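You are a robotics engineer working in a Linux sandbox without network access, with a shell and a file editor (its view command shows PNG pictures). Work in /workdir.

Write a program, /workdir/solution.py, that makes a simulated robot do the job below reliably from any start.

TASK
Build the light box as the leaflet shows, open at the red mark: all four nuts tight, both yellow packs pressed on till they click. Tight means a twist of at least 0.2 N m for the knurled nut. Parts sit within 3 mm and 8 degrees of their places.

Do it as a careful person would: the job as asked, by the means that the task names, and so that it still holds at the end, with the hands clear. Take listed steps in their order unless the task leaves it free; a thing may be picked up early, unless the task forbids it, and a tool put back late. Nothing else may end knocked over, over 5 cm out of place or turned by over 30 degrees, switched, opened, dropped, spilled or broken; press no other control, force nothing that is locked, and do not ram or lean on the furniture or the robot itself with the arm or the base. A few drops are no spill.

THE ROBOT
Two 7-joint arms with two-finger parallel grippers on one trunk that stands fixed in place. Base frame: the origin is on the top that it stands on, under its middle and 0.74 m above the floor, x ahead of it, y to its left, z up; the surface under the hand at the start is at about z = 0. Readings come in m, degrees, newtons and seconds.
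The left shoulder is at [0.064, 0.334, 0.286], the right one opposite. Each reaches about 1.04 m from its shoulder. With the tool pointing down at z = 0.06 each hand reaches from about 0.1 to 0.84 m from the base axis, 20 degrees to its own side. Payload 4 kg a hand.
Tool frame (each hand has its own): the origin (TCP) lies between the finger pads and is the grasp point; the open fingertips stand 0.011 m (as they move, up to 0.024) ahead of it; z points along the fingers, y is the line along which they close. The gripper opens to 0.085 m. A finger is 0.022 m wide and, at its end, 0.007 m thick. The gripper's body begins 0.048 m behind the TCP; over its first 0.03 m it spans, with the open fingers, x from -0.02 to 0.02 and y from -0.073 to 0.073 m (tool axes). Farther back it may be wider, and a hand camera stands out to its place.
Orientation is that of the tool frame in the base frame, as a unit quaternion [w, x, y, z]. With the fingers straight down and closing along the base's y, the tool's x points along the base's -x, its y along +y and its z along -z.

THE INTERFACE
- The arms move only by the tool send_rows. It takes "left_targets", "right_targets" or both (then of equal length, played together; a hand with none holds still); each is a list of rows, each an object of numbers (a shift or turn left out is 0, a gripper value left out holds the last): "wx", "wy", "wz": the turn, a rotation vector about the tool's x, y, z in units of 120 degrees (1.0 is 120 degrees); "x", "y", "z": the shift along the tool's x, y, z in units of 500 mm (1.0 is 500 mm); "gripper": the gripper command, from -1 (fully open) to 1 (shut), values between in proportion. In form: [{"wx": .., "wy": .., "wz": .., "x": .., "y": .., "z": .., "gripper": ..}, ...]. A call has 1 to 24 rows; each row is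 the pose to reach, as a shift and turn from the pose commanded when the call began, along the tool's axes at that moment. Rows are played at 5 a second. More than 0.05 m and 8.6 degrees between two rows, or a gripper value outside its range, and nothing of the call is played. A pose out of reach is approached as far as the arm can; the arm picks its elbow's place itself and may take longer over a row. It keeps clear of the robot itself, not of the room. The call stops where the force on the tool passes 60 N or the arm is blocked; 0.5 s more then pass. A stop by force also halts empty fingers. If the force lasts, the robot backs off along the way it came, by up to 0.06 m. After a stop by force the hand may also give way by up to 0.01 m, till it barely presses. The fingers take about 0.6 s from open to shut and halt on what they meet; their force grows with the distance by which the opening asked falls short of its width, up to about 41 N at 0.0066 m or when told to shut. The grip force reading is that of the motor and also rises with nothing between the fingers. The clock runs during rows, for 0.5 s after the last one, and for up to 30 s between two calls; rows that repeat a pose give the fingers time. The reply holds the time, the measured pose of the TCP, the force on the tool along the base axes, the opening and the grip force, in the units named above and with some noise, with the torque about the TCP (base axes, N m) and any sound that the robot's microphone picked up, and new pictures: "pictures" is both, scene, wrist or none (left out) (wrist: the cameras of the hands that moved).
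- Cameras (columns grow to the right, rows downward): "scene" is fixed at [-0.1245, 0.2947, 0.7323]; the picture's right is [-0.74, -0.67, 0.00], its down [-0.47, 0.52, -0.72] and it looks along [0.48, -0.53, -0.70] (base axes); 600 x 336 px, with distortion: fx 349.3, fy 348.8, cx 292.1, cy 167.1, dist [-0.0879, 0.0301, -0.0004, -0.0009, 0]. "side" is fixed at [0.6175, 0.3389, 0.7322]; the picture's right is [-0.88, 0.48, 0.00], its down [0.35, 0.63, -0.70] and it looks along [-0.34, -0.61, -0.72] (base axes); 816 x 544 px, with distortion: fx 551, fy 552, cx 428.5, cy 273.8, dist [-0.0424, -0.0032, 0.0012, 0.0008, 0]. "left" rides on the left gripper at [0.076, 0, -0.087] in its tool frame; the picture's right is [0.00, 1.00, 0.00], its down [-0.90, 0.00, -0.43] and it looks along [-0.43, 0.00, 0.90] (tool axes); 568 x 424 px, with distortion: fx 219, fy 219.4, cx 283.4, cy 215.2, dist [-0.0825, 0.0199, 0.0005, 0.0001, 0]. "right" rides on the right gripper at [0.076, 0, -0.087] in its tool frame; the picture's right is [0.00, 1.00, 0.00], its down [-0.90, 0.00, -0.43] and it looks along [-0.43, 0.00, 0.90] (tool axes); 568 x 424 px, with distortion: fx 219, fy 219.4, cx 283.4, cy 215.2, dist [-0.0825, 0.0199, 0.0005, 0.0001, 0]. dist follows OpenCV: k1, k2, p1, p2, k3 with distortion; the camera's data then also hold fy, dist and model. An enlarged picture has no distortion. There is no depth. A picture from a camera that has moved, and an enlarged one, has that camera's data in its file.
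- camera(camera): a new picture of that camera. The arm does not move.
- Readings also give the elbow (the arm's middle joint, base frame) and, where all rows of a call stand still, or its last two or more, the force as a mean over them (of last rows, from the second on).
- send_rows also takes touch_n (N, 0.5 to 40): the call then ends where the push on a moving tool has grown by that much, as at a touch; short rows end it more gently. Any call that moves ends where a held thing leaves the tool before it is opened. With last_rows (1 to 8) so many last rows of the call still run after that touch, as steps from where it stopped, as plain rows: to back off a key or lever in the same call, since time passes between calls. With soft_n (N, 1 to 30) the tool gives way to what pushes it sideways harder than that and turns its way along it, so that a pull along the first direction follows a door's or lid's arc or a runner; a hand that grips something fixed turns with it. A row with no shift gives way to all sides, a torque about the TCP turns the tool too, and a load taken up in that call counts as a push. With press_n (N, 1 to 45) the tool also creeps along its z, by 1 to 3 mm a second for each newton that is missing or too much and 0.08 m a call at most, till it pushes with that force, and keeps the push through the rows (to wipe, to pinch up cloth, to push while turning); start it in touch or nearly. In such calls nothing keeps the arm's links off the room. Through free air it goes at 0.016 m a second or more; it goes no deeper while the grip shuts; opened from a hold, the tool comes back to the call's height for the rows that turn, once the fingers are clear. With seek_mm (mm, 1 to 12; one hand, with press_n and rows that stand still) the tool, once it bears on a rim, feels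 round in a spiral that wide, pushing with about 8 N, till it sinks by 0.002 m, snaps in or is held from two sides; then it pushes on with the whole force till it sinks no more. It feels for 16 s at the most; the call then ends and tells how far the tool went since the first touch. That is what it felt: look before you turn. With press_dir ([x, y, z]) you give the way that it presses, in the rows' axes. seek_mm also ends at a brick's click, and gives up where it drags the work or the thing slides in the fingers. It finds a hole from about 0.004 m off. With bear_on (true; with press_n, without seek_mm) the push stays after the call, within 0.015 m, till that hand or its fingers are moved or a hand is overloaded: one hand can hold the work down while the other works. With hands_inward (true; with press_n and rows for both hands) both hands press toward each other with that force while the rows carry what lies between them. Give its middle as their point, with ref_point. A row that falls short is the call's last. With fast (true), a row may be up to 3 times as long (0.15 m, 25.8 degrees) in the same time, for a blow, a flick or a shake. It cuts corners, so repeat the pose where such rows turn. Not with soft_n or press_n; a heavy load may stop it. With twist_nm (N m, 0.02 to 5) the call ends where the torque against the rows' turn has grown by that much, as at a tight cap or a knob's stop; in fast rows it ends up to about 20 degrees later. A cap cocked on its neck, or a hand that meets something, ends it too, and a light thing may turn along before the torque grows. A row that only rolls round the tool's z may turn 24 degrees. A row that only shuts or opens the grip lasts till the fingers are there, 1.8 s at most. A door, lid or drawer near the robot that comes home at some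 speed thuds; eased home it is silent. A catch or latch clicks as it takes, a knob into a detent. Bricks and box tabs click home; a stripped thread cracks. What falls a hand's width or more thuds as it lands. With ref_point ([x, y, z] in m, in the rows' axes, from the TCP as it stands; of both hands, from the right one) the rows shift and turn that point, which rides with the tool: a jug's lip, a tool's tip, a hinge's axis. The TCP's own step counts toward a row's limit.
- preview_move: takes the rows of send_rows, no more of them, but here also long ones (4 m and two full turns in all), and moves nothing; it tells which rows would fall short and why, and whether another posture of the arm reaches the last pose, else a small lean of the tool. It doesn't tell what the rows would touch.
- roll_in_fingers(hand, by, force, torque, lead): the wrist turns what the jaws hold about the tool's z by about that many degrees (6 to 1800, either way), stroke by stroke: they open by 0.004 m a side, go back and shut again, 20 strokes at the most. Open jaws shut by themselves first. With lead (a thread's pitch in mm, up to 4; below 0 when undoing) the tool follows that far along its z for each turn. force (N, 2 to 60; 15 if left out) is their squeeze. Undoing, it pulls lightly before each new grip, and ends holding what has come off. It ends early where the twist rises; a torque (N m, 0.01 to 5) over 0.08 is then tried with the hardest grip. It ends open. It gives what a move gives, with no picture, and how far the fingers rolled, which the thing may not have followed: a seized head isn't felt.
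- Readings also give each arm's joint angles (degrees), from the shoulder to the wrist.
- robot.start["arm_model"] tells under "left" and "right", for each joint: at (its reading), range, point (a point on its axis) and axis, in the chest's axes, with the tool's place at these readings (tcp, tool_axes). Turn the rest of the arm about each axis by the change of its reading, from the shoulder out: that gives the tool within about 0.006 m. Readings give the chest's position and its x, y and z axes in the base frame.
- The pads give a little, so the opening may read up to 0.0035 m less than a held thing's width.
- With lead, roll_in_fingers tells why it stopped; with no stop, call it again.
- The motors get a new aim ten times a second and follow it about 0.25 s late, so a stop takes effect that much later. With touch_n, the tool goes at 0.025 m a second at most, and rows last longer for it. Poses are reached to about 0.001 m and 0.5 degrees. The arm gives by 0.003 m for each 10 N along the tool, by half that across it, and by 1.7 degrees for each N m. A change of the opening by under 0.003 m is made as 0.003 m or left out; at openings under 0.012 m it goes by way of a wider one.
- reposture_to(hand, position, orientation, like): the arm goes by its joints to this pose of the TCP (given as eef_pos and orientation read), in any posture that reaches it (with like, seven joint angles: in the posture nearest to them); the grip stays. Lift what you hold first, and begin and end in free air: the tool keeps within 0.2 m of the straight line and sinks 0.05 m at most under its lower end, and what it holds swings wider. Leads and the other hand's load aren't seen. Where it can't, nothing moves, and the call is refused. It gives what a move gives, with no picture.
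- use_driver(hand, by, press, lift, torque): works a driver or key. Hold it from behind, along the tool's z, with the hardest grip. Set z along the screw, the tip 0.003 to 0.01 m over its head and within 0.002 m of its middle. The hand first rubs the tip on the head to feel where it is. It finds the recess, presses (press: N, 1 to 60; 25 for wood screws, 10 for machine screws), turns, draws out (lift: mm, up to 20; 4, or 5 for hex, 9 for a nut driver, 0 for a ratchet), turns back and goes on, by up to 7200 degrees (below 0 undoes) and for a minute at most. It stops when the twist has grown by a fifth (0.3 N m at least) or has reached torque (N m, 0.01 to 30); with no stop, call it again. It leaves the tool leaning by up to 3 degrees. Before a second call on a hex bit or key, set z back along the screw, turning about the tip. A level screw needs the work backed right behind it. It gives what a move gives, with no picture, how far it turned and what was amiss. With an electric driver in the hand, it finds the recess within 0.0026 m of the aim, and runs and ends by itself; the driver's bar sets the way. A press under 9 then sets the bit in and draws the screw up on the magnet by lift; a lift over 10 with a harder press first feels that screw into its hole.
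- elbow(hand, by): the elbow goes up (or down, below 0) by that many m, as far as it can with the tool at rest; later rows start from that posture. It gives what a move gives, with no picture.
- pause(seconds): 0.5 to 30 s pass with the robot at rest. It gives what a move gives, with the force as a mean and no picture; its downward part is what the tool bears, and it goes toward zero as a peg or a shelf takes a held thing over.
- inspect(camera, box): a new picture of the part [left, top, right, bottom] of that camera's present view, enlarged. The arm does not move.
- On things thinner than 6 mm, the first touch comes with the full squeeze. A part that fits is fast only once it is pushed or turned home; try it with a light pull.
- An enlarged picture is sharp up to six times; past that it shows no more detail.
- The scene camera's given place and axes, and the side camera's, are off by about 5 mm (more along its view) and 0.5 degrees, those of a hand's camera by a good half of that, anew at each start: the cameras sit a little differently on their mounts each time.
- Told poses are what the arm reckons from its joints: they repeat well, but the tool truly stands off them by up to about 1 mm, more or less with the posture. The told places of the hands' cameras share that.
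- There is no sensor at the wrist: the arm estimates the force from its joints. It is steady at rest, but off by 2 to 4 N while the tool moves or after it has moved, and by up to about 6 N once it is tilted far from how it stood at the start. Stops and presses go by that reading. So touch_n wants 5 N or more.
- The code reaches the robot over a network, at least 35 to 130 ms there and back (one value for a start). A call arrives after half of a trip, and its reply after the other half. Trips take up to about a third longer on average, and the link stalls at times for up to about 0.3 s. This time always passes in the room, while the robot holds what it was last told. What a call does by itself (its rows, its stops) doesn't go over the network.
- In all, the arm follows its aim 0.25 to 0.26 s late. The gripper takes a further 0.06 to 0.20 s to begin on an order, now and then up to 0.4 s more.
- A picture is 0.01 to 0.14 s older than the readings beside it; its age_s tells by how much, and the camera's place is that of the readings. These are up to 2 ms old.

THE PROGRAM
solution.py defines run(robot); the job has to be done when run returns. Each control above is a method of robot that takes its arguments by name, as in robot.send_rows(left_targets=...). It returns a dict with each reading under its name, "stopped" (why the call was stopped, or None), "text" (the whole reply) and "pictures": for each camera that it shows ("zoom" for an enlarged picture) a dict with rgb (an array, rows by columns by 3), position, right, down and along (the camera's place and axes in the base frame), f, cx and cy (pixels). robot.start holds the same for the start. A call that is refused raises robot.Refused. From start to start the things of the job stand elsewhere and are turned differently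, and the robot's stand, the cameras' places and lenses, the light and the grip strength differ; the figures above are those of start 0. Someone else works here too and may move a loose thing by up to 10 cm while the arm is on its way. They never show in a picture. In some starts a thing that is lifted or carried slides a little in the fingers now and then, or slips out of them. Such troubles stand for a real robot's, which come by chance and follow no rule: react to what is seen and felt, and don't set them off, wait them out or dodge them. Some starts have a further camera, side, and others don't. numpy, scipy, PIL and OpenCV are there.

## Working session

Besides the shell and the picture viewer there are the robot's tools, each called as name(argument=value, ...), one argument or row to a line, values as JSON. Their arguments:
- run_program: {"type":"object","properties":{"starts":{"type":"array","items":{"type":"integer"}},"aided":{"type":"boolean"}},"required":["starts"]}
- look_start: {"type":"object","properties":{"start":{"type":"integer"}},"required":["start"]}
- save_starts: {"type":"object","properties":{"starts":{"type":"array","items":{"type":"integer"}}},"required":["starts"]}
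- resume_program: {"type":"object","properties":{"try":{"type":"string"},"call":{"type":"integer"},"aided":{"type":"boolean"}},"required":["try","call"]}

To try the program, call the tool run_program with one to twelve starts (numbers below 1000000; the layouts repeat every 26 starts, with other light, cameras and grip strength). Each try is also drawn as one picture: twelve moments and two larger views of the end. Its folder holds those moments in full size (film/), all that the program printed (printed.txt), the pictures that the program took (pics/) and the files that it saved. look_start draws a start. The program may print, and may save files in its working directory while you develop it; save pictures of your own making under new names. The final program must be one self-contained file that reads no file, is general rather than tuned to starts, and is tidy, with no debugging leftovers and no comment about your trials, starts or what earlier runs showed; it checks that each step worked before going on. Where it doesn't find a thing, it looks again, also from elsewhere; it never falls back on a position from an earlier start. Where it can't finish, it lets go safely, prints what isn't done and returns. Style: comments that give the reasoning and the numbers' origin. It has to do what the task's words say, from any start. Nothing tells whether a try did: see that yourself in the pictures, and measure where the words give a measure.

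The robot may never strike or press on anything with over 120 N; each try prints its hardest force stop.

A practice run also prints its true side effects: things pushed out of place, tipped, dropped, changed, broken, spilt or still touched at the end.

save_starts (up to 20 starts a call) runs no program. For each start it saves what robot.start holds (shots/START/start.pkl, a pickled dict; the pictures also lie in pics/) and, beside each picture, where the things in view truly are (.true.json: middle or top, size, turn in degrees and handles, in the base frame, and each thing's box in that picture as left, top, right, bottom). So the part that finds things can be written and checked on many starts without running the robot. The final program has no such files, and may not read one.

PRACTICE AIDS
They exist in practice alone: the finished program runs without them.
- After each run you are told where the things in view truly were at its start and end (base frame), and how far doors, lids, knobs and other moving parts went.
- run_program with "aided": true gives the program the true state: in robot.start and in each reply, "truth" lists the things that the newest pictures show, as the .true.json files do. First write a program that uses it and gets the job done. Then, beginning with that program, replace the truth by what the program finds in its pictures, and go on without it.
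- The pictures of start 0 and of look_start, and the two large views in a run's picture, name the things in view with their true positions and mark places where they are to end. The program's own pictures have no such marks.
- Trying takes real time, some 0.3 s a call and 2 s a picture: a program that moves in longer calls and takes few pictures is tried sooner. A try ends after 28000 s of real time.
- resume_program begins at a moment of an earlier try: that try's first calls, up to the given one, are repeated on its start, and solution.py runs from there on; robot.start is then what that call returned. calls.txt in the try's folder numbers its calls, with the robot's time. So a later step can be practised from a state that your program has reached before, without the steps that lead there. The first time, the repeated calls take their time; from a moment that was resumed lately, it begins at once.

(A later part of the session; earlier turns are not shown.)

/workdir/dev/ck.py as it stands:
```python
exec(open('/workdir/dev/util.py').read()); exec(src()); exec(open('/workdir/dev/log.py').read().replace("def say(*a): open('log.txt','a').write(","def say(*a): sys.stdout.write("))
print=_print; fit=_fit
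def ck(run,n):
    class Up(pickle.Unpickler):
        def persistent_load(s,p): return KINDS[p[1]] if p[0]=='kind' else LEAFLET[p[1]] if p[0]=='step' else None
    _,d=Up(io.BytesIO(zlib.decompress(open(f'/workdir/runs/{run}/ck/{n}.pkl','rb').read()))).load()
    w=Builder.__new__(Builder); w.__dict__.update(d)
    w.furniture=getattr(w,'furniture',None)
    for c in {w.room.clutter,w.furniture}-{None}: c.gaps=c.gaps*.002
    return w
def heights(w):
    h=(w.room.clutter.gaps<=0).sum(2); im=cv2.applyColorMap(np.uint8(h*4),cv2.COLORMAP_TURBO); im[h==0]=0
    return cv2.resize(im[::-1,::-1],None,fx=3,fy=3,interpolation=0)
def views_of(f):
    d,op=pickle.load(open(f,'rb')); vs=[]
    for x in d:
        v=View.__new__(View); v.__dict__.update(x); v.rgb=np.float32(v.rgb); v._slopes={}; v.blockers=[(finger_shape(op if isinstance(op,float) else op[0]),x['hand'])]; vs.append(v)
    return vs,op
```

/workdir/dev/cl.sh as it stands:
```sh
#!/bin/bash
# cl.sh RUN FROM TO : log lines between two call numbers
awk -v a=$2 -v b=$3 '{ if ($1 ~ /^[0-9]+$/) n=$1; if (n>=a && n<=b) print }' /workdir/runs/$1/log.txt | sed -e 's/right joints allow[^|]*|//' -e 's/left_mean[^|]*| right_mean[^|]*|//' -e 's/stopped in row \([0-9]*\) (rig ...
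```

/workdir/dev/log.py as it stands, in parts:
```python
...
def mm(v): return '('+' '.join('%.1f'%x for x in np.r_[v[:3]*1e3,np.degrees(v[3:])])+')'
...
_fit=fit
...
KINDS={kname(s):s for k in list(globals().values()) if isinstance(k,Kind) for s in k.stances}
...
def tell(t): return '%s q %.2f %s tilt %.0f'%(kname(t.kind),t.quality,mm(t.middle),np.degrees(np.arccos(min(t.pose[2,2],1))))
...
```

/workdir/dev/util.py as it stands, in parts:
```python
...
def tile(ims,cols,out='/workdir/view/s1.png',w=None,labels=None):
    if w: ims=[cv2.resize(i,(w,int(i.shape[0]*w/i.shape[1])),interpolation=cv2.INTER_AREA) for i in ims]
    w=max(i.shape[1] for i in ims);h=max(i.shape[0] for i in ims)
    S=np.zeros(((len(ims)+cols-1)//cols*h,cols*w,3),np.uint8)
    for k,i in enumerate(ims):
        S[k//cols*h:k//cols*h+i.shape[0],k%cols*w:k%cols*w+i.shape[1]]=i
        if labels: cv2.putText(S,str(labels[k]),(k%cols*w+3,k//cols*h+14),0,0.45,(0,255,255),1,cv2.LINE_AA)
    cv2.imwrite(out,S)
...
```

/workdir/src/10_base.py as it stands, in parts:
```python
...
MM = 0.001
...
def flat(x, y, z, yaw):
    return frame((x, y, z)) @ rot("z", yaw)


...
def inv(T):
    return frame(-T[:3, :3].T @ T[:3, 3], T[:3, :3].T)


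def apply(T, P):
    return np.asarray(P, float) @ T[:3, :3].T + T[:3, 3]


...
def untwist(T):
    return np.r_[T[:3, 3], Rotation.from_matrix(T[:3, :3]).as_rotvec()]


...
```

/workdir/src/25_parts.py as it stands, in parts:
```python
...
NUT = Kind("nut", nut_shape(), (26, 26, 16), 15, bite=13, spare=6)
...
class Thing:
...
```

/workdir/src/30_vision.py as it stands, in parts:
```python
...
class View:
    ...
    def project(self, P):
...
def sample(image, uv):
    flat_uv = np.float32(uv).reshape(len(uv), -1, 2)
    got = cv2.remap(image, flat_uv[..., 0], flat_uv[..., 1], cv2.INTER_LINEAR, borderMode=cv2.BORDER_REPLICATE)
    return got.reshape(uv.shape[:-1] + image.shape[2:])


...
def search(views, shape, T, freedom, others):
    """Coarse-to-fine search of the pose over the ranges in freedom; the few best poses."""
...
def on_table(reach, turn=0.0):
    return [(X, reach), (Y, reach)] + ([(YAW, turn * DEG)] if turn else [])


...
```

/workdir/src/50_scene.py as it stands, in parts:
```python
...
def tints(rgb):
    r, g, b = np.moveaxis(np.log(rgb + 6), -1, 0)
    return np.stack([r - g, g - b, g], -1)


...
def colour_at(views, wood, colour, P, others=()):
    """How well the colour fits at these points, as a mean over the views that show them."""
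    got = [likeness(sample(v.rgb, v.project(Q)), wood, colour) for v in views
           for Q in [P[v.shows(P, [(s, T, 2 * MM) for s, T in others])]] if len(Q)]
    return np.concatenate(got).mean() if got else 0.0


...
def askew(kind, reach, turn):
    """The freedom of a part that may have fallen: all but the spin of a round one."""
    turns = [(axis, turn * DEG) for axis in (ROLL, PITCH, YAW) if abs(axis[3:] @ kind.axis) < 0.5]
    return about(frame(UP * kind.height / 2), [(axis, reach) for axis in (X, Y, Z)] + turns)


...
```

run_program(
  starts=[5,7,8,11,14,15],
  aided=true,
)

```text
start 5: the program ran to its end; ended at 1346 s after 569 calls; force stops 0; side effects: none; picture: runs/031_start5/film.png
truly, at the start (base frame, m): light box base middle [0.427, -0.018, 0.078], turned -88.0 degrees; grooved post middle [0.476, -0.183, 0.065], turned -90.0 degrees; grooved post middle [0.477, -0.253, 0.065], turned -90.0 degrees; grooved post middle [0.412, -0.184, 0.065], turned -90.0 degrees; grooved post middle [0.413, -0.254, 0.065], turned -90.0 degrees; diffuser panel middle [0.413, 0.227, 0.059], turned -98.0 degrees; diffuser panel middle [0.453, 0.222, 0.059], turned -98.0 degrees; backdrop panel middle [0.492, 0.217, 0.059], turned -98.0 degrees; sample puck middle [0.404, -0.333, 0.012], turned -99.0 degrees; top rail middle [0.21, 0.194, 0.016], turned -79.0 degrees; light bar middle [0.218, -0.017, 0.02], turned -92.0 degrees; top rail middle [0.265, 0.205, 0.016], turned -79.0 degrees; light bar middle [0.272, -0.019, 0.02], turned -92.0 degrees; knurled nut middle [0.104, -0.197, 0.008], turned 103.0 degrees; knurled nut middle [0.292, -0.371, 0.008], turned 7.0 degrees; knurled nut middle [0.295, -0.207, 0.008], turned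 -95.0 degrees
truly, at the end (base frame, m): light box base middle [0.427, -0.018, 0.078], turned -88.0 degrees; grooved post middle [0.489, 0.074, 0.069], turned -88.0 degrees; grooved post middle [0.359, 0.07, 0.069], turned 2.0 degrees; grooved post middle [0.494, -0.106, 0.069], turned 1.0 degrees; grooved post middle [0.364, -0.109, 0.069], turned -89.0 degrees; diffuser panel middle [0.424, 0.073, 0.068], turned -178.0 degrees; diffuser panel middle [0.429, -0.108, 0.068], turned -179.0 degrees; backdrop panel middle [0.492, -0.016, 0.068], turned 92.0 degrees; sample puck middle [0.427, -0.017, 0.02], turned -21.0 degrees; top rail middle [0.207, 0.196, 0.024], turned -74.0 degrees; light bar middle [0.218, -0.017, 0.02], turned -92.0 degrees; top rail middle [0.43, -0.108, 0.128], turned -178.0 degrees; light bar middle [0.272, -0.019, 0.02], turned -92.0 degrees; knurled nut middle [0.104, -0.197, 0.008], turned 103.0 degrees; knurled nut middle [0.292, -0.371, 0.008], turned 7.0 degrees; knurled nut middle [0.295, -0.207, 0.008], turned -95.0 degrees
left 9 calls 567 t 1339.7 events 43

start 7: the program ran to its end; ended at 3236 s after 1079 calls; force stops 0; side effects: none; picture: runs/031_start7/film.png
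truly, at the start (base frame, m): light box base middle [0.422, -0.125, 0.078], turned -82.0 degrees; grooved post middle [0.488, -0.314, 0.065], turned -98.0 degrees; grooved post middle [0.479, -0.383, 0.065], turned -98.0 degrees; grooved post middle [0.425, -0.305, 0.065], turned -98.0 degrees; grooved post middle [0.415, -0.375, 0.065], turned -98.0 degrees; diffuser panel middle [0.388, 0.134, 0.059], turned -85.0 degrees; diffuser panel middle [0.428, 0.138, 0.059], turned -85.0 degrees; backdrop panel middle [0.468, 0.141, 0.059], turned -85.0 degrees; sample puck middle [0.458, -0.495, 0.012], turned 122.0 degrees; top rail middle [0.23, 0.076, 0.016], turned -95.0 degrees; light bar middle [0.162, -0.037, 0.008], turned -92.0 degrees; top rail middle [0.286, 0.071, 0.016], turned -95.0 degrees; light bar middle [0.294, -0.128, 0.02], turned -90.0 degrees; knurled nut middle [0.206, -0.298, 0.008], turned -73.0 degrees; knurled nut middle [0.216, -0.354, 0.008], turned -138.0 degrees; knurled nut middle [0.174, -0.178, 0.008], turned -139.0 degrees
truly, at the end (base frame, m): light box base middle [0.421, -0.125, 0.078], turned -82.0 degrees; grooved post middle [0.474, -0.027, 0.069], turned -172.0 degrees; grooved post middle [0.345, -0.044, 0.069], turned -82.0 degrees; grooved post middle [0.498, -0.205, 0.069], turned 8.0 degrees; grooved post middle [0.369, -0.222, 0.069], turned -82.0 degrees; diffuser panel middle [0.41, -0.035, 0.068], turned -173.0 degrees; diffuser panel middle [0.434, -0.214, 0.068], turned -172.0 degrees; backdrop panel middle [0.487, -0.116, 0.068], turned -82.0 degrees; sample puck middle [0.422, -0.125, 0.02], turned 90.0 degrees; top rail middle [0.41, -0.034, 0.128], turned -172.0 degrees; light bar middle [0.357, -0.133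, 0.14], turned -83.0 degrees; top rail middle [0.434, -0.214, 0.128], turned -172.0 degrees; light bar middle [0.486, -0.115, 0.14], turned -82.0 degrees; knurled nut middle [0.474, -0.027, 0.152], turned -64.0 degrees; knurled nut middle [0.498, -0.205, 0.152], turned -51.0 degrees; knurled nut middle [0.369, -0.222, 0.152], turned -129.0 degrees
solution.py:578: RuntimeWarning: invalid value encountered in sqrt
  return 0.011 + 0.057 * (np.sqrt(1 - (0.64 - (OPEN - opening) / 0.114) ** 2) - 0.768)
left 1 calls 1077 t 3230.0 events 37

start 8: the program ran to its end; ended at 432 s after 149 calls; force stops 0; side effects: none; picture: runs/031_start8/film.png
truly, at the start (base frame, m): light box base middle [0.435, -0.025, 0.078], turned -90.0 degrees; grooved post middle [0.479, -0.233, 0.065], turned -91.0 degrees; grooved post middle [0.478, -0.303, 0.065], turned -91.0 degrees; grooved post middle [0.415, -0.232, 0.065], turned -91.0 degrees; grooved post middle [0.414, -0.302, 0.065], turned -91.0 degrees; diffuser panel middle [0.363, 0.201, 0.059], turned -96.0 degrees; diffuser panel middle [0.403, 0.197, 0.059], turned -96.0 degrees; backdrop panel middle [0.442, 0.193, 0.059], turned -96.0 degrees; sample puck middle [0.227, -0.393, 0.012], turned 72.0 degrees; top rail middle [0.216, 0.24, 0.016], turned -110.0 degrees; light bar middle [0.215, -0.013, 0.02], turned -58.0 degrees; top rail middle [0.268, 0.22, 0.016], turned -110.0 degrees; light bar middle [0.261, 0.016, 0.02], turned -58.0 degrees; knurled nut middle [0.157, -0.216, 0.008], turned -169.0 degrees; knurled nut middle [0.319, -0.36, 0.008], turned -86.0 degrees; knurled nut middle [0.256, -0.214, 0.008], turned -77.0 degrees
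truly, at the end (base frame, m): light box base middle [0.435, -0.025, 0.078], turned -90.0 degrees; grooved post middle [0.479, -0.233, 0.065], turned -91.0 degrees; grooved post middle [0.478, -0.303, 0.065], turned -91.0 degrees; grooved post middle [0.415, -0.232, 0.065], turned -91.0 degrees; grooved post middle [0.414, -0.302, 0.065], turned -91.0 degrees; diffuser panel middle [0.363, 0.201, 0.059], turned -96.0 degrees; diffuser panel middle [0.403, 0.197, 0.059], turned -96.0 degrees; backdrop panel middle [0.442, 0.193, 0.059], turned -96.0 degrees; sample puck middle [0.169, -0.423, 0.025], turned -1.0 degrees; top rail middle [0.216, 0.24, 0.016], turned -110.0 degrees; light bar middle [0.215, -0.013, 0.02], turned -58.0 degrees; top rail middle [0.268, 0.22, 0.016], turned -110.0 degrees; light bar middle [0.261, 0.016, 0.02], turned -58.0 degrees; knurled nut middle [0.157, -0.216, 0.008], turned -169.0 degrees; knurled nut middle [0.319, -0.36, 0.008], turned -86.0 degrees; knurled nut middle [0.256, -0.214, 0.008], turned -77.0 degrees
left 18 calls 147 t 404.6 events 16

start 11: the program ran to its end; ended at 1826 s after 745 calls; force stops 0; side effects: none; picture: runs/031_start11/film.png
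truly, at the start (base frame, m): light box base middle [0.418, -0.223, 0.078], turned -91.0 degrees; grooved post middle [0.499, -0.382, 0.065], turned -98.0 degrees; grooved post middle [0.489, -0.451, 0.065], turned -98.0 degrees; grooved post middle [0.436, -0.373, 0.065], turned -98.0 degrees; grooved post middle [0.426, -0.442, 0.065], turned -98.0 degrees; diffuser panel middle [0.416, 0.029, 0.059], turned -88.0 degrees; diffuser panel middle [0.456, 0.031, 0.059], turned -88.0 degrees; backdrop panel middle [0.496, 0.033, 0.059], turned -88.0 degrees; sample puck middle [0.17, -0.356, 0.012], turned 94.0 degrees; top rail middle [0.269, 0.048, 0.016], turned -84.0 degrees; light bar middle [0.244, -0.205, 0.02], turned -87.0 degrees; top rail middle [0.325, 0.055, 0.016], turned -84.0 degrees; light bar middle [0.297, -0.202, 0.02], turned -87.0 degrees; knurled nut middle [0.323, -0.545, 0.008], turned -94.0 degrees; knurled nut middle [0.089, -0.468, 0.008], turned 24.0 degrees; knurled nut middle [0.254, -0.385, 0.008], turned -71.0 degrees
truly, at the end (base frame, m): light box base middle [0.418, -0.223, 0.078], turned -91.0 degrees; grooved post middle [0.484, -0.134, 0.069], turned 89.0 degrees; grooved post middle [0.354, -0.132, 0.069], turned -91.0 degrees; grooved post middle [0.481, -0.314, 0.069], turned 0.0 degrees; grooved post middle [0.351, -0.313, 0.069], turned -91.0 degrees; diffuser panel middle [0.419, -0.133, 0.068], turned 179.0 degrees; diffuser panel middle [0.415, -0.314, 0.068], turned 179.0 degrees; backdrop panel middle [0.482, -0.225, 0.068], turned -91.0 degrees; sample puck middle [0.418, -0.223, 0.02], turned -157.0 degrees; top rail middle [0.417, -0.313, 0.128], turned 179.0 degrees; light bar middle [0.483, -0.224, 0.14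], turned -91.0 degrees; top rail middle [0.419, -0.133, 0.128], turned 179.0 degrees; light bar middle [0.353, -0.223, 0.14], turned -91.0 degrees; knurled nut middle [0.323, -0.545, 0.008], turned -94.0 degrees; knurled nut middle [0.089, -0.468, 0.008], turned 24.0 degrees; knurled nut middle [0.254, -0.385, 0.008], turned -71.0 degrees
left 6 calls 743 t 1825.6 events 35

start 14: the program ran to its end; ended at 1997 s after 845 calls; force stops 0; side effects: none; picture: runs/031_start14/film.png
truly, at the start (base frame, m): light box base middle [0.414, -0.224, 0.078], turned -99.0 degrees; grooved post middle [0.491, -0.418, 0.065], turned -109.0 degrees; grooved post middle [0.469, -0.485, 0.065], turned -109.0 degrees; grooved post middle [0.431, -0.398, 0.065], turned -109.0 degrees; grooved post middle [0.408, -0.464, 0.065], turned -109.0 degrees; diffuser panel middle [0.363, 0.022, 0.059], turned -87.0 degrees; diffuser panel middle [0.403, 0.024, 0.059], turned -87.0 degrees; backdrop panel middle [0.443, 0.026, 0.059], turned -87.0 degrees; sample puck middle [0.328, -0.558, 0.012], turned 108.0 degrees; top rail middle [0.201, -0.001, 0.016], turned -87.0 degrees; light bar middle [0.16, -0.255, 0.008], turned -89.0 degrees; top rail middle [0.257, 0.002, 0.016], turned -87.0 degrees; light bar middle [0.275, -0.218, 0.02], turned -90.0 degrees; knurled nut middle [0.228, -0.374, 0.008], turned -18.0 degrees; knurled nut middle [0.253, -0.564, 0.008], turned 64.0 degrees; knurled nut middle [0.285, -0.384, 0.008], turned -115.0 degrees
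truly, at the end (base frame, m): light box base middle [0.414, -0.224, 0.078], turned -99.0 degrees; grooved post middle [0.465, -0.323, 0.069], turned -99.0 degrees; grooved post middle [0.336, -0.303, 0.069], turned -99.0 degrees; grooved post middle [0.493, -0.145, 0.069], turned -98.0 degrees; grooved post middle [0.364, -0.125, 0.069], turned -99.0 degrees; diffuser panel middle [0.429, -0.135, 0.068], turned 171.0 degrees; diffuser panel middle [0.401, -0.313, 0.068], turned 171.0 degrees; backdrop panel middle [0.48, -0.234, 0.068], turned -99.0 degrees; sample puck middle [0.414, -0.225, 0.02], turned 141.0 degrees; top rail middle [0.427, -0.135, 0.128], turned 171.0 degrees; light bar middle [0.351, -0.215, 0.14], turned -99.0 degrees; top rail middle [0.401, -0.313, 0.128], turned 171.0 degrees; light bar middle [0.479, -0.234, 0.14], turned -99.0 degrees; knurled nut middle [0.213, -0.361, 0.008], turned 38.0 degrees; knurled nut middle [0.29, -0.514, 0.008], turned -150.0 degrees; knurled nut middle [0.285, -0.384, 0.008], turned -115.0 degrees
left 6 calls 843 t 1996.8 events 63

start 15: the program ran to its end; ended at 738 s after 359 calls; force stops 0; side effects: none; picture: runs/031_start15/film.png
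truly, at the start (base frame, m): light box base middle [0.411, -0.05, 0.078], turned -95.0 degrees; grooved post middle [0.471, -0.205, 0.065], turned -80.0 degrees; grooved post middle [0.484, -0.274, 0.065], turned -80.0 degrees; grooved post middle [0.408, -0.217, 0.065], turned -80.0 degrees; grooved post middle [0.421, -0.286, 0.065], turned -80.0 degrees; diffuser panel middle [0.393, 0.245, 0.059], turned -79.0 degrees; diffuser panel middle [0.432, 0.252, 0.059], turned -79.0 degrees; backdrop panel middle [0.471, 0.26, 0.059], turned -79.0 degrees; sample puck middle [0.15, -0.122, 0.012], turned -171.0 degrees; top rail middle [0.188, 0.192, 0.016], turned -105.0 degrees; light bar middle [0.218, -0.068, 0.02], turned -89.0 degrees; top rail middle [0.242, 0.177, 0.016], turned -105.0 degrees; light bar middle [0.272, -0.068, 0.02], turned -89.0 degrees; knurled nut middle [0.077, -0.105, 0.008], turned 71.0 degrees; knurled nut middle [0.076, -0.224, 0.008], turned 47.0 degrees; knurled nut middle [0.263, -0.222, 0.008], turned 85.0 degrees
truly, at the end (base frame, m): light box base middle [0.411, -0.05, 0.078], turned -95.0 degrees; grooved post middle [0.484, 0.035, 0.069], turned -95.0 degrees; grooved post middle [0.468, -0.145, 0.069], turned -95.0 degrees; grooved post middle [0.338, -0.133, 0.069], turned -95.0 degrees; grooved post middle [0.354, 0.046, 0.069], turned -5.0 degrees; diffuser panel middle [0.395, 0.248, 0.068], turned -79.0 degrees; diffuser panel middle [0.432, 0.252, 0.059], turned -79.0 degrees; backdrop panel middle [0.477, -0.055, 0.068], turned -95.0 degrees; sample puck middle [0.411, -0.049, 0.02], turned -14.0 degrees; top rail middle [0.188, 0.192, 0.016], turned -105.0 degrees; light bar middle [0.218, -0.068, 0.02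], turned -89.0 degrees; top rail middle [0.242, 0.177, 0.016], turned -105.0 degrees; light bar middle [0.27, -0.068, 0.02], turned -90.0 degrees; knurled nut middle [0.077, -0.105, 0.008], turned 71.0 degrees; knurled nut middle [0.076, -0.224, 0.008], turned 47.0 degrees; knurled nut middle [0.263, -0.222, 0.008], turned 85.0 degrees
left 12 calls 357 t 731.3 events 19
```

```bash
cd /workdir; for s in 5 8 15; do echo "== $s"; cut -c1-150 runs/031_start$s/ev.txt | awk '!s[$0]++' | head -22; done
```

```text
== 5
39 puck: INJECTED box (422.6 -22.1 196.2)
   odd sample puck tilt 25 [0.518, 0.041, 0.021]
   exam 6 puck q 0.83 (518.2 40.6 22.0) tilt 25 TRUE-EST (-0.2 0.4 -1.0) tilt 25
77 puck: the part slipped out of the jaws
   exam 15 puck q 0.68 (426.4 -17.7 20.8) tilt 3 TRUE-EST (0.6 0.7 -0.8) tilt 0
287 rail: INJECTED rise (211.6 194.1 170.0)
   odd top rail tilt 90 [0.207, 0.195, 0.024]
   exam 69 rail q 0.01 (430.3 -116.8 136.2) tilt 31 
   exam 72 rail q 0.44 (210.1 195.9 23.6) tilt 42 TRUE-EST (-3.1 -0.9 0.4) tilt 90
324 rail: the part slipped out of the jaws
   odd top rail tilt 90 [0.207, 0.196, 0.024]
   exam 77 rail q 0.87 (265.0 202.2 15.4) tilt 0 TRUE-EST (0.0 -0.2 0.6) tilt 0
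   exam 80 rail q 0.00 (429.5 -96.6 124.1) tilt 27 
   exam 83 rail q 0.48 (212.9 196.3 27.3) tilt 28 TRUE-EST (-5.9 -0.3 -3.3) tilt 90
381 rail: no rail is in sight that the hand can get at
   exam 93 rail q 0.45 (212.5 194.7 26.3) tilt 34 TRUE-EST (-5.5 1.3 -2.3) tilt 90
   exam 96 rail q 0.01 (425.4 68.1 143.6) tilt 19 
407 rail: no rail is in sight that the hand can get at
   exam 99 rail q 0.01 (424.7 68.2 139.1) tilt 27 
   exam 102 rail q 0.55 (212.1 196.6 26.8) tilt 26 TRUE-EST (-5.1 -0.6 -2.8) tilt 90
434 rail: no rail is in sight that the hand can get at
   exam 105 rail q 0.01 (424.8 67.6 143.7) tilt 25 
== 8
38 puck: INJECTED rise (221.3 -403.0 137.6)
   odd sample puck tilt 90 [0.169, -0.423, 0.025]
   exam 6 puck/1 q 0.82 (169.2 -423.0 24.0) tilt 1 TRUE-EST (-0.2 -0.0 1.0) tilt 90
58 puck: no puck is in sight that the hand can get at
74 puck: no puck is in sight that the hand can get at
88 puck: no puck is in sight that the hand can get at
103 puck: no puck is in sight that the hand can get at
117 puck: no puck is in sight that the hand can get at
132 puck: no puck is in sight that the hand can get at
147 puck: no puck is in sight that the hand can get at
== 15
39 puck: INJECTED box (409.1 -50.5 194.7)
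   odd sample puck tilt 24 [0.313, -0.086, 0.021]
   exam 6 puck q 0.78 (313.0 -85.8 21.5) tilt 23 TRUE-EST (-0.0 -0.2 -0.5) tilt 24
243 diffuser: the diffuser went into its grooves askew
   odd diffuser panel tilt 11 [0.395, 0.248, 0.068]
   exam 64 diffuser q 0.98 (395.1 247.7 68.5) tilt 11 TRUE-EST (-0.1 0.3 -0.5) tilt 11
270 diffuser: the hand can't get at the diffuser
284 diffuser: the hand can't get at the diffuser
299 diffuser: the hand can't get at the diffuser
313 diffuser: the hand can't get at the diffuser
328 diffuser: the hand can't get at the diffuser
343 diffuser: the hand can't get at the diffuser
357 diffuser: the hand can't get at the diffuser
```

```bash
cd /workdir && dev/cl.sh 031_start15 205 252 150
```

```text
205 send 1 grip 0.46 t 432.2 p 477.2 -42.0 221.2 F [-0.2, 1.4, 1.2] w 22.8 0.0  
206 repo 0  t 435.0 p 342.0 233.9 219.4 F [-0.2, -0.7, 2.4] w 22.8 0.1  
208 repo 0  t 437.4 p 450.3 253.9 220.1 F [0.2, 0.3, 0.9] w 22.8 0.0  
  FIT 51 measure pic 207 q 0.91 n 111 (-0.1 1.4 -0.2 -2.3 -0.0 -0.1)
210 send 4  t 439.3 p 394.8 243.3 220.4 F [1.1, 0.0, 1.3] w 22.8 0.1  
211 send 3 touch_n=12 t 442.0 p 395.1 243.0 167.7 F [0.3, 0.3, 0.8] w 22.8 0.1  
  FIT 52 measure pic 212 q 0.93 n 122 (-0.4 0.4 -0.1 0.3 0.0 -0.0)
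213 send 3 touch_n=8 t 443.9 p 395.5 243.0 142.8 F [2.3, 0.4, 0.7] w 22.8 0.0  
214 send 12 touch_n=8 t 446.9 p 394.9 242.7 97.4 F [3.0, 0.1, 3.4] w 22.8 0.0  
215 send 1 grip 1.00 t 447.9 p 395.1 242.6 98.1 F [2.6, 0.1, 3.1] w 2.7 35.4  
216 send 4  t 449.4 p 395.1 242.9 128.0 F [-0.7, 1.3, -0.6] w 2.7 36.0  
217 send 11  t 452.2 p 395.1 242.9 288.7 F [0.2, -0.8, 2.6] w 2.7 35.7  
218 repo 0  t 457.0 p 399.8 -137.9 288.8 F [0.9, 1.2, 2.2] w 2.7 35.5  
  FIT 53 gauge pic 219 q 0.87 n 92 (0.3 -0.1 0.0 0.0 0.0 0.0)
  FIT 54 gauge pic 219 q 0.94 n 86 (7.4 0.2 26.3 -0.0 -1.6 0.0)
  GAUGE (7.3 0.2 9.2 -0.0 -1.6 0.0) TRUE-EST (-4.9 0.5 -8.5) tilt 0
  FIT 55 sight pic 220 q 0.98 n 264 (0.6 2.0 0.0 0.0 0.0 0.0)
  FIT 56 sight pic 221 q 0.96 n 77 (0.8 -0.5 0.0 0.0 0.0 -0.1)
222 repo 0  t 458.9 p 350.1 -20.0 300.4 F [2.3, 0.4, 3.0] w 2.7 35.5  
223 repo 0  t 461.9 p 350.4 -20.4 300.5 F [2.2, 0.5, 2.9] w 2.7 35.4  
  FIT 57 show pic 225 q 0.96 n 162 (-10.3 -0.4 -9.9 0.0 1.6 -0.0)
226 repo 0  t 471.9 p 350.2 -20.6 300.2 F [-0.6, 2.6, 1.3] w 2.7 35.8  
227 repo 0  t 472.7 p 350.2 -20.6 300.3 F [-0.6, 2.4, 1.3] w 2.7 35.6  
  FIT 58 show pic 229 q 0.99 n 162 (-4.7 0.3 -9.4 0.0 1.7 -0.0)
230 repo 0  t 476.0 p 350.2 -20.5 300.2 F [-0.5, 2.5, 1.4] w 2.7 35.3  
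  FIT 59 show pic 231 q 0.86 n 92 (-0.2 -0.1 2.1 0.0 0.0 0.0)
  SHOWN TRUE-EST (0.3 -0.4 -1.1) tilt 6
232 repo 0  t 485.5 p 401.4 -138.3 287.2 F [-0.6, 0.8, 1.8] w 2.7 35.9  
  FIT 60 gauge pic 233 q 0.88 n 92 (0.2 -0.0 -0.0 0.0 0.0 0.0)
  FIT 61 gauge pic 233 q 0.90 n 103 (6.3 -0.2 12.7 -0.0 -3.2 0.0)
  GAUGE (6.3 -0.1 -3.3 0.0 -3.2 -0.2) TRUE-EST (-2.9 0.8 2.2) tilt 0
  FIT 62 sight pic 234 q 0.97 n 265 (0.0 0.2 0.0 0.0 0.0 -0.0)
  FIT 63 sight pic 235 q 0.92 n 87 (0.8 -0.5 0.0 0.0 0.0 -0.1)
236 send 1  t 486.8 p 400.4 -139.2 287.1 F [-0.6, 1.3, 2.2] w 2.7 35.7  
237 send 3 touch_n=12 t 489.2 p 400.5 -138.9 240.0 F [-0.5, 0.5, 2.9] w 2.7 35.6  
238 send 3 touch_n=8 t 490.4 p 400.6 -138.7 223.9 F [2.9, 1.0, 0.4] w 2.7 36.1  
239 send 9 touch_n=5 t 492.8 p 400.5 -138.8 214.5 F [1.7, 1.5, 0.3] w 2.7 35.5  
240 send 24 touch_n=8 t 494.0 p 400.8 -138.6 213.8 F [1.6, 0.9, 2.3] w 2.7 35.1 TOUCH 3  
241 send 24 touch_n=12 t 495.4 p 401.4 -138.9 212.8 F [1.1, -0.7, 1.4] w 2.7 35.8 TOUCH 4  
242 send 24 touch_n=16 t 497.0 p 403.1 -138.8 211.3 F [4.0, -1.0, 3.2] w 2.7 35.2 TOUCH 5  
243 send 4  t 498.4 p 402.2 -139.7 226.6 F [3.3, 1.2, 0.7] w 2.7 35.7  
PRINT diffuser: the diffuser went into its grooves askew
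244 send 5  t 499.9 p 401.0 -138.9 291.3 F [-0.3, 1.2, -0.8] w 2.7 35.4  
245 repo 0  t 504.6 p 395.7 242.7 293.2 F [1.0, 1.6, 1.7] w 2.7 35.7  
246 send 8 touch_n=12 t 511.1 p 395.9 242.0 146.9 F [0.3, 1.1, 0.5] w 2.7 36.1  
247 send 24 touch_n=12 t 516.1 p 395.7 242.5 114.4 F [0.4, 0.0, 4.0] w 2.7 35.2 TOUCH 22 
248 send 1 grip 0.46 t 517.1 p 395.7 242.5 114.2 F [0.7, 0.0, 3.2] w 22.8 0.1  
249 send 8  t 519.2 p 395.6 242.1 219.8 F [0.7, 0.7, -0.2] w 22.8 0.1  
250 repo 0  t 520.1 p 395.7 242.2 219.7 F [0.8, 0.7, 0.0] w 22.8 0.0  
251 repo 0  t 523.4 p 457.9 -318.2 350.4 F [0.7, -0.6, 2.4] w 22.8 0.0  
```

```bash
cd /workdir && for s in 7 11 14; do echo "== $s"; cut -c1-130 runs/031_start$s/ev.txt | awk '!s[$0]++' | head -32; done
```

```text
== 7
27 puck: the puck isn't where it was
   exam 5 puck q 0.74 (457.7 -495.3 12.8) tilt 3 TRUE-EST (0.3 0.3 -0.8) tilt 0
62 puck: INJECTED rise (459.2 -495.2 41.5)
   exam 10 puck q 0.73 (465.3 -494.8 14.1) tilt 1 TRUE-EST (-0.3 -0.2 -2.1) tilt 0
293 rail: INJECTED rise (224.6 79.9 56.0)
   odd top rail tilt 12 [0.213, 0.077, 0.014]
   exam 71 rail q 0.94 (213.0 77.0 14.4) tilt 11 TRUE-EST (0.0 -0.0 -0.4) tilt 12
374 light bar: INJECTED box (484.1 -119.7 195.3)
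   odd light bar tilt 180 [0.451, -0.123, 0.136]
   exam 90 light bar/2 q 0.99 (450.3 -122.5 137.9) tilt 1 TRUE-EST (0.7 -0.5 -1.9) tilt 180
508 nut: INJECTED box (348.6 -63.4 202.7)
   exam 115 nut q 0.63 (209.2 -299.1 14.3) tilt 3 TRUE-EST (-3.2 1.1 -6.3) tilt 0
   exam 118 nut/1 q 0.36 (174.6 -184.3 15.9) tilt 27 TRUE-EST (-0.6 6.3 -7.9) tilt 0
   exam 121 nut q 0.33 (206.0 -298.5 17.5) tilt 17 TRUE-EST (0.0 0.5 -9.5) tilt 0
   exam 124 nut/2 q 0.74 (359.6 -110.2 155.3) tilt 17 TRUE-EST (-2.6 -23.8 -15.3) tilt 0
549 nut: the nut isn't where it was
   exam 128 nut q 0.64 (208.5 -299.1 13.6) tilt 2 TRUE-EST (-2.5 1.1 -5.6) tilt 0
   exam 131 nut q 0.54 (221.6 -351.3 21.7) tilt 7 TRUE-EST (-5.6 -2.7 -13.7) tilt 0
   exam 134 nut/2 q 0.73 (359.8 -110.2 155.2) tilt 18 TRUE-EST (-2.8 -23.8 -15.2) tilt 0
584 nut: the nut isn't where it was
   exam 138 nut/1 q 0.34 (219.2 -356.6 15.1) tilt 5 TRUE-EST (-3.2 2.6 -7.1) tilt 0
   exam 141 nut/2 q 0.70 (359.8 -110.3 155.6) tilt 17 TRUE-EST (-2.8 -23.7 -15.6) tilt 0
672 nut: INJECTED rise (134.8 111.6 164.6)
   exam 152 nut/1 q 0.72 (206.5 188.0 13.1) tilt 0 
881 pack: INJECTED rise (300.8 -452.9 196.7)
898 pack: the arm found no free way
914 pack: the arm found no free way
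930 pack: the arm found no free way
   exam 197 pack q 0.95 (137.6 -510.8 10.7) tilt 1 
979 pack: the hand can't get at the pack
993 pack: the hand can't get at the pack
1007 pack: the hand can't get at the pack
== 11
38 puck: INJECTED rise (173.4 -357.9 180.7)
   exam 6 puck q 0.79 (193.4 -351.3 13.1) tilt 0 TRUE-EST (0.6 -0.7 -1.1) tilt 0
68 puck: the part slipped out of the jaws
   exam 11 puck q 0.90 (196.8 -351.3 13.2) tilt 0 TRUE-EST (0.2 -0.7 -1.2) tilt 0
354 rail: INJECTED rise (275.3 48.6 45.6)
   odd top rail tilt 18 [0.279, 0.053, 0.02]
   exam 97 rail q 0.99 (278.9 52.9 19.8) tilt 17 TRUE-EST (0.1 0.1 0.2) tilt 18
434 light bar: INJECTED rise (291.4 -201.0 63.3)
   odd light bar tilt 14 [0.286, -0.203, 0.023]
   exam 116 light bar q 0.98 (286.2 -202.0 21.7) tilt 14 TRUE-EST (-0.2 -1.0 1.3) tilt 14
515 nut: INJECTED box (350.5 -155.8 203.3)
   exam 135 nut/1 q 0.35 (87.2 -465.0 12.6) tilt 17 TRUE-EST (1.8 -3.0 -4.6) tilt 0
   exam 138 nut/1 q 0.32 (324.5 -549.3 13.5) tilt 31 TRUE-EST (-1.5 4.3 -5.5) tilt 0
   exam 141 nut/2 q 0.79 (355.4 -212.5 151.8) tilt 1 TRUE-EST (-2.4 -10.5 -11.8) tilt 0
551 nut: the nut isn't where it was
   exam 145 nut/1 q 0.29 (88.8 -470.3 12.0) tilt 15 TRUE-EST (0.2 2.3 -4.0) tilt 0
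   exam 148 nut/2 q 0.77 (354.8 -212.7 151.8) tilt 2 TRUE-EST (-1.8 -10.3 -11.8) tilt 0
581 nut: the nut isn't where it was
   exam 152 nut q 0.34 (94.6 -467.1 19.6) tilt 4 TRUE-EST (-5.6 -0.9 -11.6) tilt 0
   exam 155 nut q 0.31 (322.4 -544.7 18.4) tilt 13 TRUE-EST (0.6 -0.3 -10.4) tilt 0
   exam 158 nut/2 q 0.79 (354.7 -212.5 152.1) tilt 2 TRUE-EST (-1.7 -10.5 -12.1) tilt 0
617 nut: the nut isn't where it was
   exam 162 nut q 0.39 (89.2 -466.2 13.7) tilt 6 TRUE-EST (-0.2 -1.8 -5.7) tilt 0
   exam 165 nut/2 q 0.84 (354.9 -212.6 151.7) tilt 2 TRUE-EST (-1.9 -10.4 -11.7) tilt 0
647 nut: the nut isn't where it was
   exam 169 nut q 0.28 (88.4 -466.7 18.8) tilt 13 TRUE-EST (0.6 -1.3 -10.8) tilt 0
   exam 172 nut/2 q 0.84 (355.1 -212.5 151.7) tilt 1 TRUE-EST (-2.1 -10.5 -11.7) tilt 0
677 nut: the nut isn't where it was
   exam 176 nut/2 q 0.29 (88.8 -467.0 12.5) tilt 2 TRUE-EST (0.2 -1.0 -4.5) tilt 0
   exam 179 nut/1 q 0.30 (324.6 -544.5 13.7) tilt 21 TRUE-EST (-1.6 -0.5 -5.7) tilt 0
   exam 182 nut/2 q 0.75 (354.8 -212.7 151.7) tilt 2 TRUE-EST (-1.8 -10.3 -11.7) tilt 0
713 nut: the nut isn't where it was
== 14
38 puck: INJECTED rise (318.9 -554.6 42.5)
   exam 6 puck q 0.72 (307.5 -551.0 12.3) tilt 0 TRUE-EST (-0.5 1.0 -0.3) tilt 0
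268 rail: INJECTED rise (198.8 -5.4 66.2)
   odd top rail tilt 11 [0.177, -0.005, 0.013]
   exam 67 rail q 0.89 (177.3 -5.0 13.5) tilt 10 TRUE-EST (-0.3 0.0 -0.5) tilt 11
348 light bar: INJECTED rise (278.5 -216.0 143.1)
   exam 86 light bar q 0.85 (283.3 -218.5 18.6) tilt 1 TRUE-EST (-0.3 0.5 1.4) tilt 0
428 nut: INJECTED rise (288.9 -460.9 180.9)
   exam 105 nut q 0.63 (213.5 -362.3 8.7) tilt 0 TRUE-EST (-0.5 1.3 -0.7) tilt 0
   exam 108 nut q 0.69 (288.0 -313.5 7.6) tilt 3 
   exam 111 nut q 0.31 (253.5 -565.0 17.9) tilt 6 TRUE-EST (-0.5 1.0 -9.9) tilt 0
   exam 114 nut q 0.00 (363.1 -126.1 138.6) tilt 10 
   exam 117 nut q 0.33 (311.2 -387.3 45.2) tilt 12 
   exam 120 nut q 0.57 (296.0 -317.5 21.8) tilt 4 
493 nut: the hand was stopped on its way up
   odd knurled nut tilt 180 [0.29, -0.514, 0.008]
   exam 125 nut q 0.63 (213.9 -362.2 9.0) tilt 0 TRUE-EST (-0.9 1.2 -1.0) tilt 0
   exam 128 nut/2 q 0.74 (291.0 -515.0 7.2) tilt 2 TRUE-EST (-1.0 1.0 0.8) tilt 180
   exam 131 nut q 0.48 (286.0 -316.2 14.1) tilt 2 
   exam 134 nut q 0.00 (361.6 -126.8 138.9) tilt 19 
   exam 137 nut/1 q 0.31 (340.1 -379.1 16.4) tilt 16 
   exam 140 nut q 0.11 (423.2 254.2 36.1) tilt 24 
553 nut: the nut isn't where it was
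   exam 145 nut q 0.61 (212.9 -361.6 6.9) tilt 3 TRUE-EST (0.1 0.6 1.1) tilt 0
   exam 148 nut/2 q 0.69 (291.2 -515.1 7.2) tilt 1 TRUE-EST (-1.2 1.1 0.8) tilt 180
   exam 151 nut q 0.54 (286.1 -309.8 16.4) tilt 3 
   exam 154 nut q 0.00 (361.8 -126.8 138.8) tilt 14 
   exam 157 nut q 0.34 (283.0 -379.5 20.2) tilt 4 TRUE-EST (2.0 -4.5 -12.2) tilt 0
   exam 160 nut q 0.59 (296.4 -317.4 21.4) tilt 4 
611 nut: the nut isn't where it was
   exam 165 nut/2 q 0.80 (290.9 -515.0 7.3) tilt 1 TRUE-EST (-0.9 1.0 0.7) tilt 180
   exam 168 nut q 0.63 (212.8 -361.9 7.3) tilt 2 TRUE-EST (0.2 0.9 0.7) tilt 0
```

```bash
cd /workdir && grep -n "measure" runs/031_start11/log.txt | tail -2; grep "measure" runs/031_start14/log.txt | tail -3; grep -m1 measure runs/031_start7/log.txt; python - <<'E'
exec(open('/workdir/dev/util.py').read())
L=[('11',141),('11',142),('11',144),('11',135),('11',136),('11',137),('14',128),('14',129),('7',4)]
tile([cv2.imread(f'runs/031_start{s}/fits/{n:03d}.jpg') for s,n in L],3,w=500)
E
```

```text
768:  FIT 185 measure pic 713 q 0.40 n 137 (-0.7 0.3 0.0 0.0 0.0 0.0)
793:  FIT 192 measure pic 743 q 0.43 n 136 (-1.1 0.0 -0.0 0.0 0.0 0.0)
  FIT 224 measure pic 785 q 0.42 n 155 (-0.8 -0.0 0.0 0.0 0.0 0.0)
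  FIT 243 measure pic 840 q 0.62 n 162 (-0.1 -0.1 0.0 0.0 0.0 0.0)
  FIT 244 measure pic 843 q 0.49 n 162 (-0.5 0.5 0.0 0.0 0.0 0.0)
  FIT 4 measure pic 27 q 0.44 n 48 (0.8 1.1 0.0 0.0 0.0 0.0)
```

View /workdir/view/s1.png

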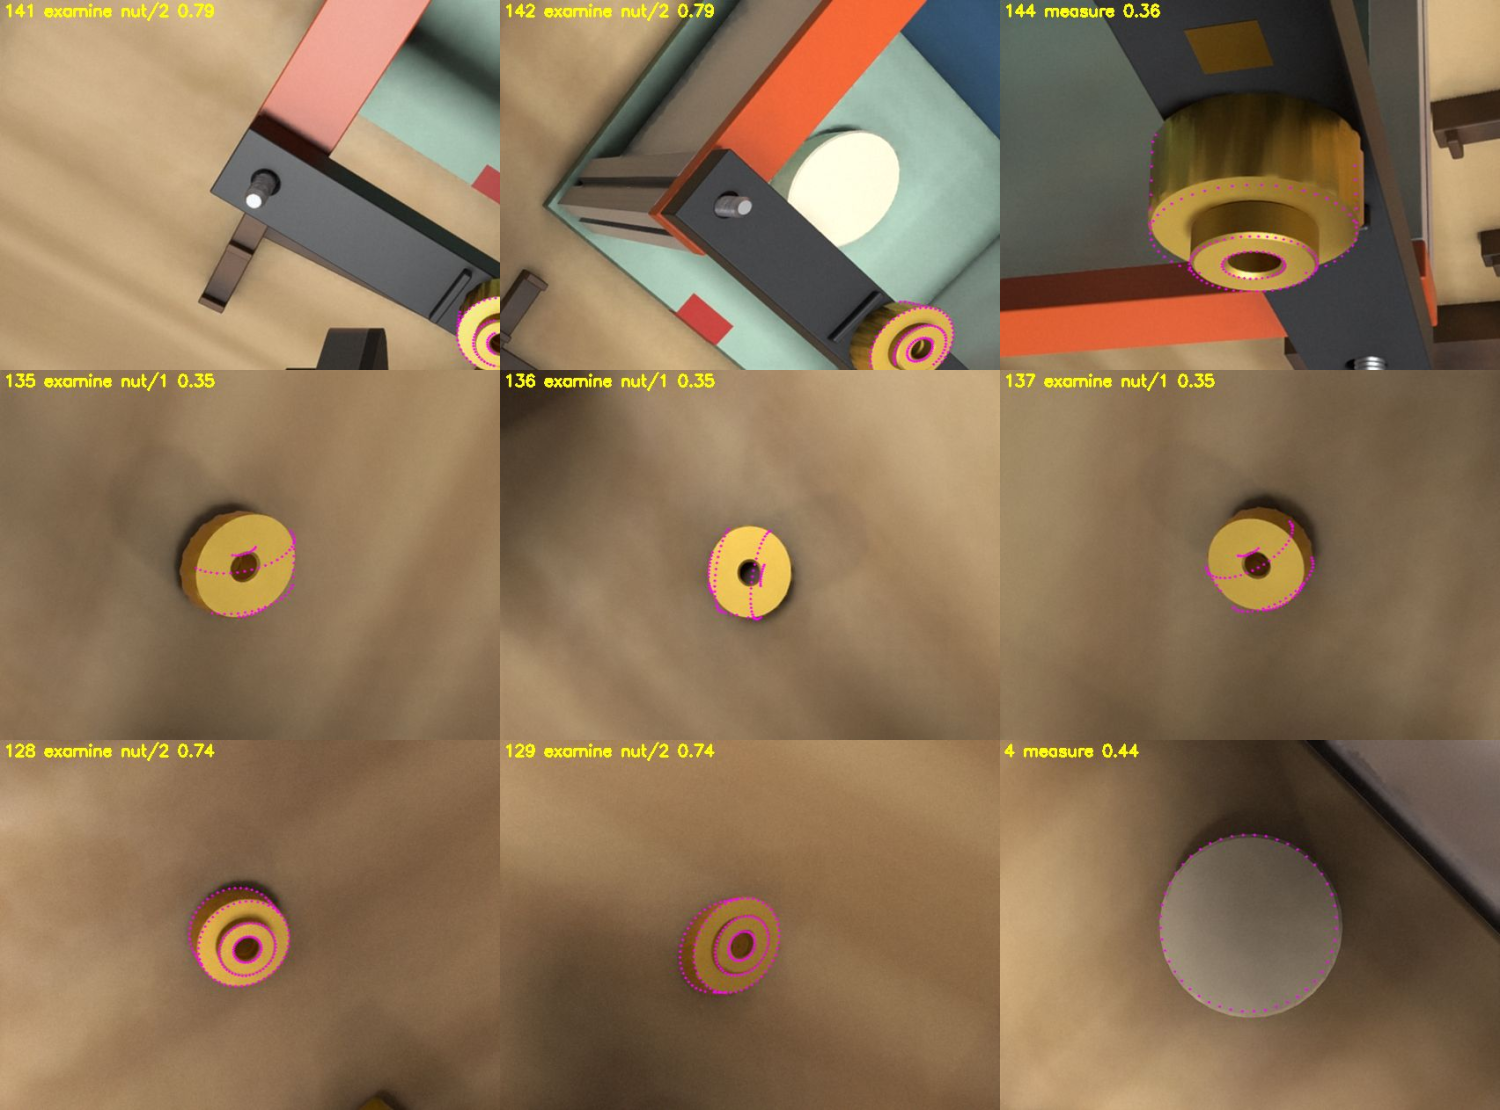

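```bash
cd /workdir && cat >> dev/ck.py <<'E'
def exam(f):
    vs,(op,wood,kn,pose,bodies,truth)=views_of(f)
    return vs,wood,Thing(KINDS[kn],pose),[(KINDS[k].shape,T) for k,T in bodies],truth
E
cat > /tmp/t.py <<'E'
exec(open('/workdir/dev/ck.py').read())
for f in ['11/exam135','11/exam138','11/exam152','14/exam105','14/exam111','7/exam115','7/exam118']:
    vs,wood,g,others,truth=exam(f'runs/031_start{f}.pkl')
    t=min((t for t in truth if 'nut' in t['name']),key=lambda t:np.linalg.norm(t['centre']-g.middle))
    T=flat(*t['centre'][:2],0,0); fr=askew(NUT,7*MM,10)
    a=_fit(vs,NUT.shape,T,fr,others); b=_fit(vs,NUT.shape,T,on_table(3*MM),others)
    P=apply(T,NUT.skin)
    print(f,tell(g),'| free %.2f'%a.quality,mm(untwist(inv(T)@a.pose)),'flat %.2f'%b.quality,'colour',[round(float(colour_at([v],wood,'nut',P,others)),2) for v in vs],[np.median(tints(sample(v.rgb,v.project(P)))[:,:]-wood,0) for v in vs][0])
E
python /tmp/t.py; python - <<'E'
import re,glob,collections,numpy as np
d=collections.defaultdict(list)
for f in glob.glob('/workdir/runs/02[5]*/log.txt')+glob.glob('/workdir/runs/03*/log.txt'):
    k=None
    for l in open(f):
        if l.startswith('TAKE'): k=l[5:].split(' [')[0]; i=0
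        if 'FIT' in l and 'measure' in l and k:
            d[k,i%2].append(float(re.search(r'q (\S+)',l)[1])); i+=1
for k in sorted(d): v=np.sort(d[k]); print(k,len(v),v[:5],'med',np.median(v))
E
```

```text
11/exam135 nut/2 q 1.00 (90.0 -467.1 12.9) tilt 1 | free 0.93 (-0.6 1.1 0.5 1.0 0.6 0.0) flat 0.81 colour [0.0, 0.0, 0.0] [ 0.04  0.52 -0.11]
11/exam138 nut/2 q 1.00 (322.7 -543.8 13.9) tilt 5 | free 0.00 (0.0 0.0 0.0 0.0 0.0 0.0) flat 0.00 colour [0.0, 0.0, 0.0] [ 0.04  0.52 -0.09]
11/exam152 nut q 1.00 (101.9 -468.7 31.0) tilt 12 | free 0.73 (-0.1 1.0 -1.3 -2.2 -0.9 -0.0) flat 0.64 colour [0.0, 0.0, 0.0] [ 0.04  0.51 -0.14]
14/exam105 nut q 1.00 (213.3 -362.4 5.7) tilt 3 | free 0.59 (-0.2 -0.5 -0.5 0.4 -1.0 -0.0) flat 0.53 colour [0.78, 0.07, 0.88] [-0.    0.47  0.04]
14/exam111 nut q 1.00 (254.4 -563.3 19.8) tilt 7 | free 0.67 (3.1 -5.6 -4.9 -19.1 -13.4 0.4) flat 0.87 colour [0.0, 0.0, 0.0] [ 0.04  0.52 -0.15]
7/exam115 nut q 1.00 (216.8 -353.4 19.3) tilt 12 | free 0.00 (0.0 0.0 0.0 0.0 0.0 0.0) flat 0.00 colour [0.0, 0.0, 0.0] [-0.01  0.47  0.05]
7/exam118 nut q 1.00 (175.6 -177.3 22.5) tilt 17 | free 0.00 (0.0 0.0 0.0 0.0 0.0 0.0) flat 0.00 colour [0.0, 0.0, 0.0] [-0.1   0.28  0.23]
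('backdrop', 0) 12 [0.73 0.82 0.83 0.87 0.88] med 0.89
('backdrop', 1) 12 [0.81 0.85 0.88 0.89 0.9 ] med 0.92
('diffuser', 0) 22 [0.76 0.78 0.8  0.82 0.85] med 0.885
('diffuser', 1) 22 [0.82 0.84 0.85 0.85 0.85] med 0.91
('light bar', 0) 17 [0.88 0.92 0.93 0.96 0.97] med 0.97
('light bar', 1) 17 [0.89 0.92 0.93 0.94 0.94] med 0.96
('light bar/1', 0) 2 [0.88 0.93] med 0.905
('light bar/1', 1) 2 [0.87 0.92] med 0.895
('light bar/2', 0) 1 [0.93] med 0.93
('light bar/2', 1) 1 [0.83] med 0.83
('nut', 0) 48 [0.53 0.53 0.55 0.59 0.6 ] med 0.88
('nut', 1) 48 [0.43 0.45 0.46 0.46 0.5 ] med 0.8
('nut/1', 0) 4 [0.57 0.68 0.69 0.71] med 0.685
('nut/1', 1) 4 [0.65 0.74 0.74 0.8 ] med 0.74
('nut/2', 0) 16 [0.36 0.4  0.41 0.43 0.44] med 0.48
('nut/2', 1) 7 [0.42 0.43 0.45 0.46 0.48] med 0.46
('pack', 0) 7 [0.8  0.95 0.97 0.97 0.97] med 0.97
('pack', 1) 7 [0.56 0.61 0.68 0.7  0.73] med 0.7
('post', 0) 73 [0.69 0.7  0.7  0.72 0.73] med 0.83
('post', 1) 73 [0.74 0.75 0.75 0.75 0.76] med 0.87
('post/1', 0) 7 [0.74 0.87 0.87 0.88 0.95] med 0.88
('post/1', 1) 7 [0.82 0.82 0.84 0.9  0.93] med 0.9
('puck', 0) 30 [0.44 0.57 0.69 0.74 0.79] med 0.87
('puck', 1) 29 [0.18 0.61 0.61 0.62 0.65] med 0.83
('rail', 0) 20 [0.85 0.87 0.88 0.89 0.92] med 0.975
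('rail', 1) 20 [0.8  0.82 0.82 0.86 0.89] med 0.91
```

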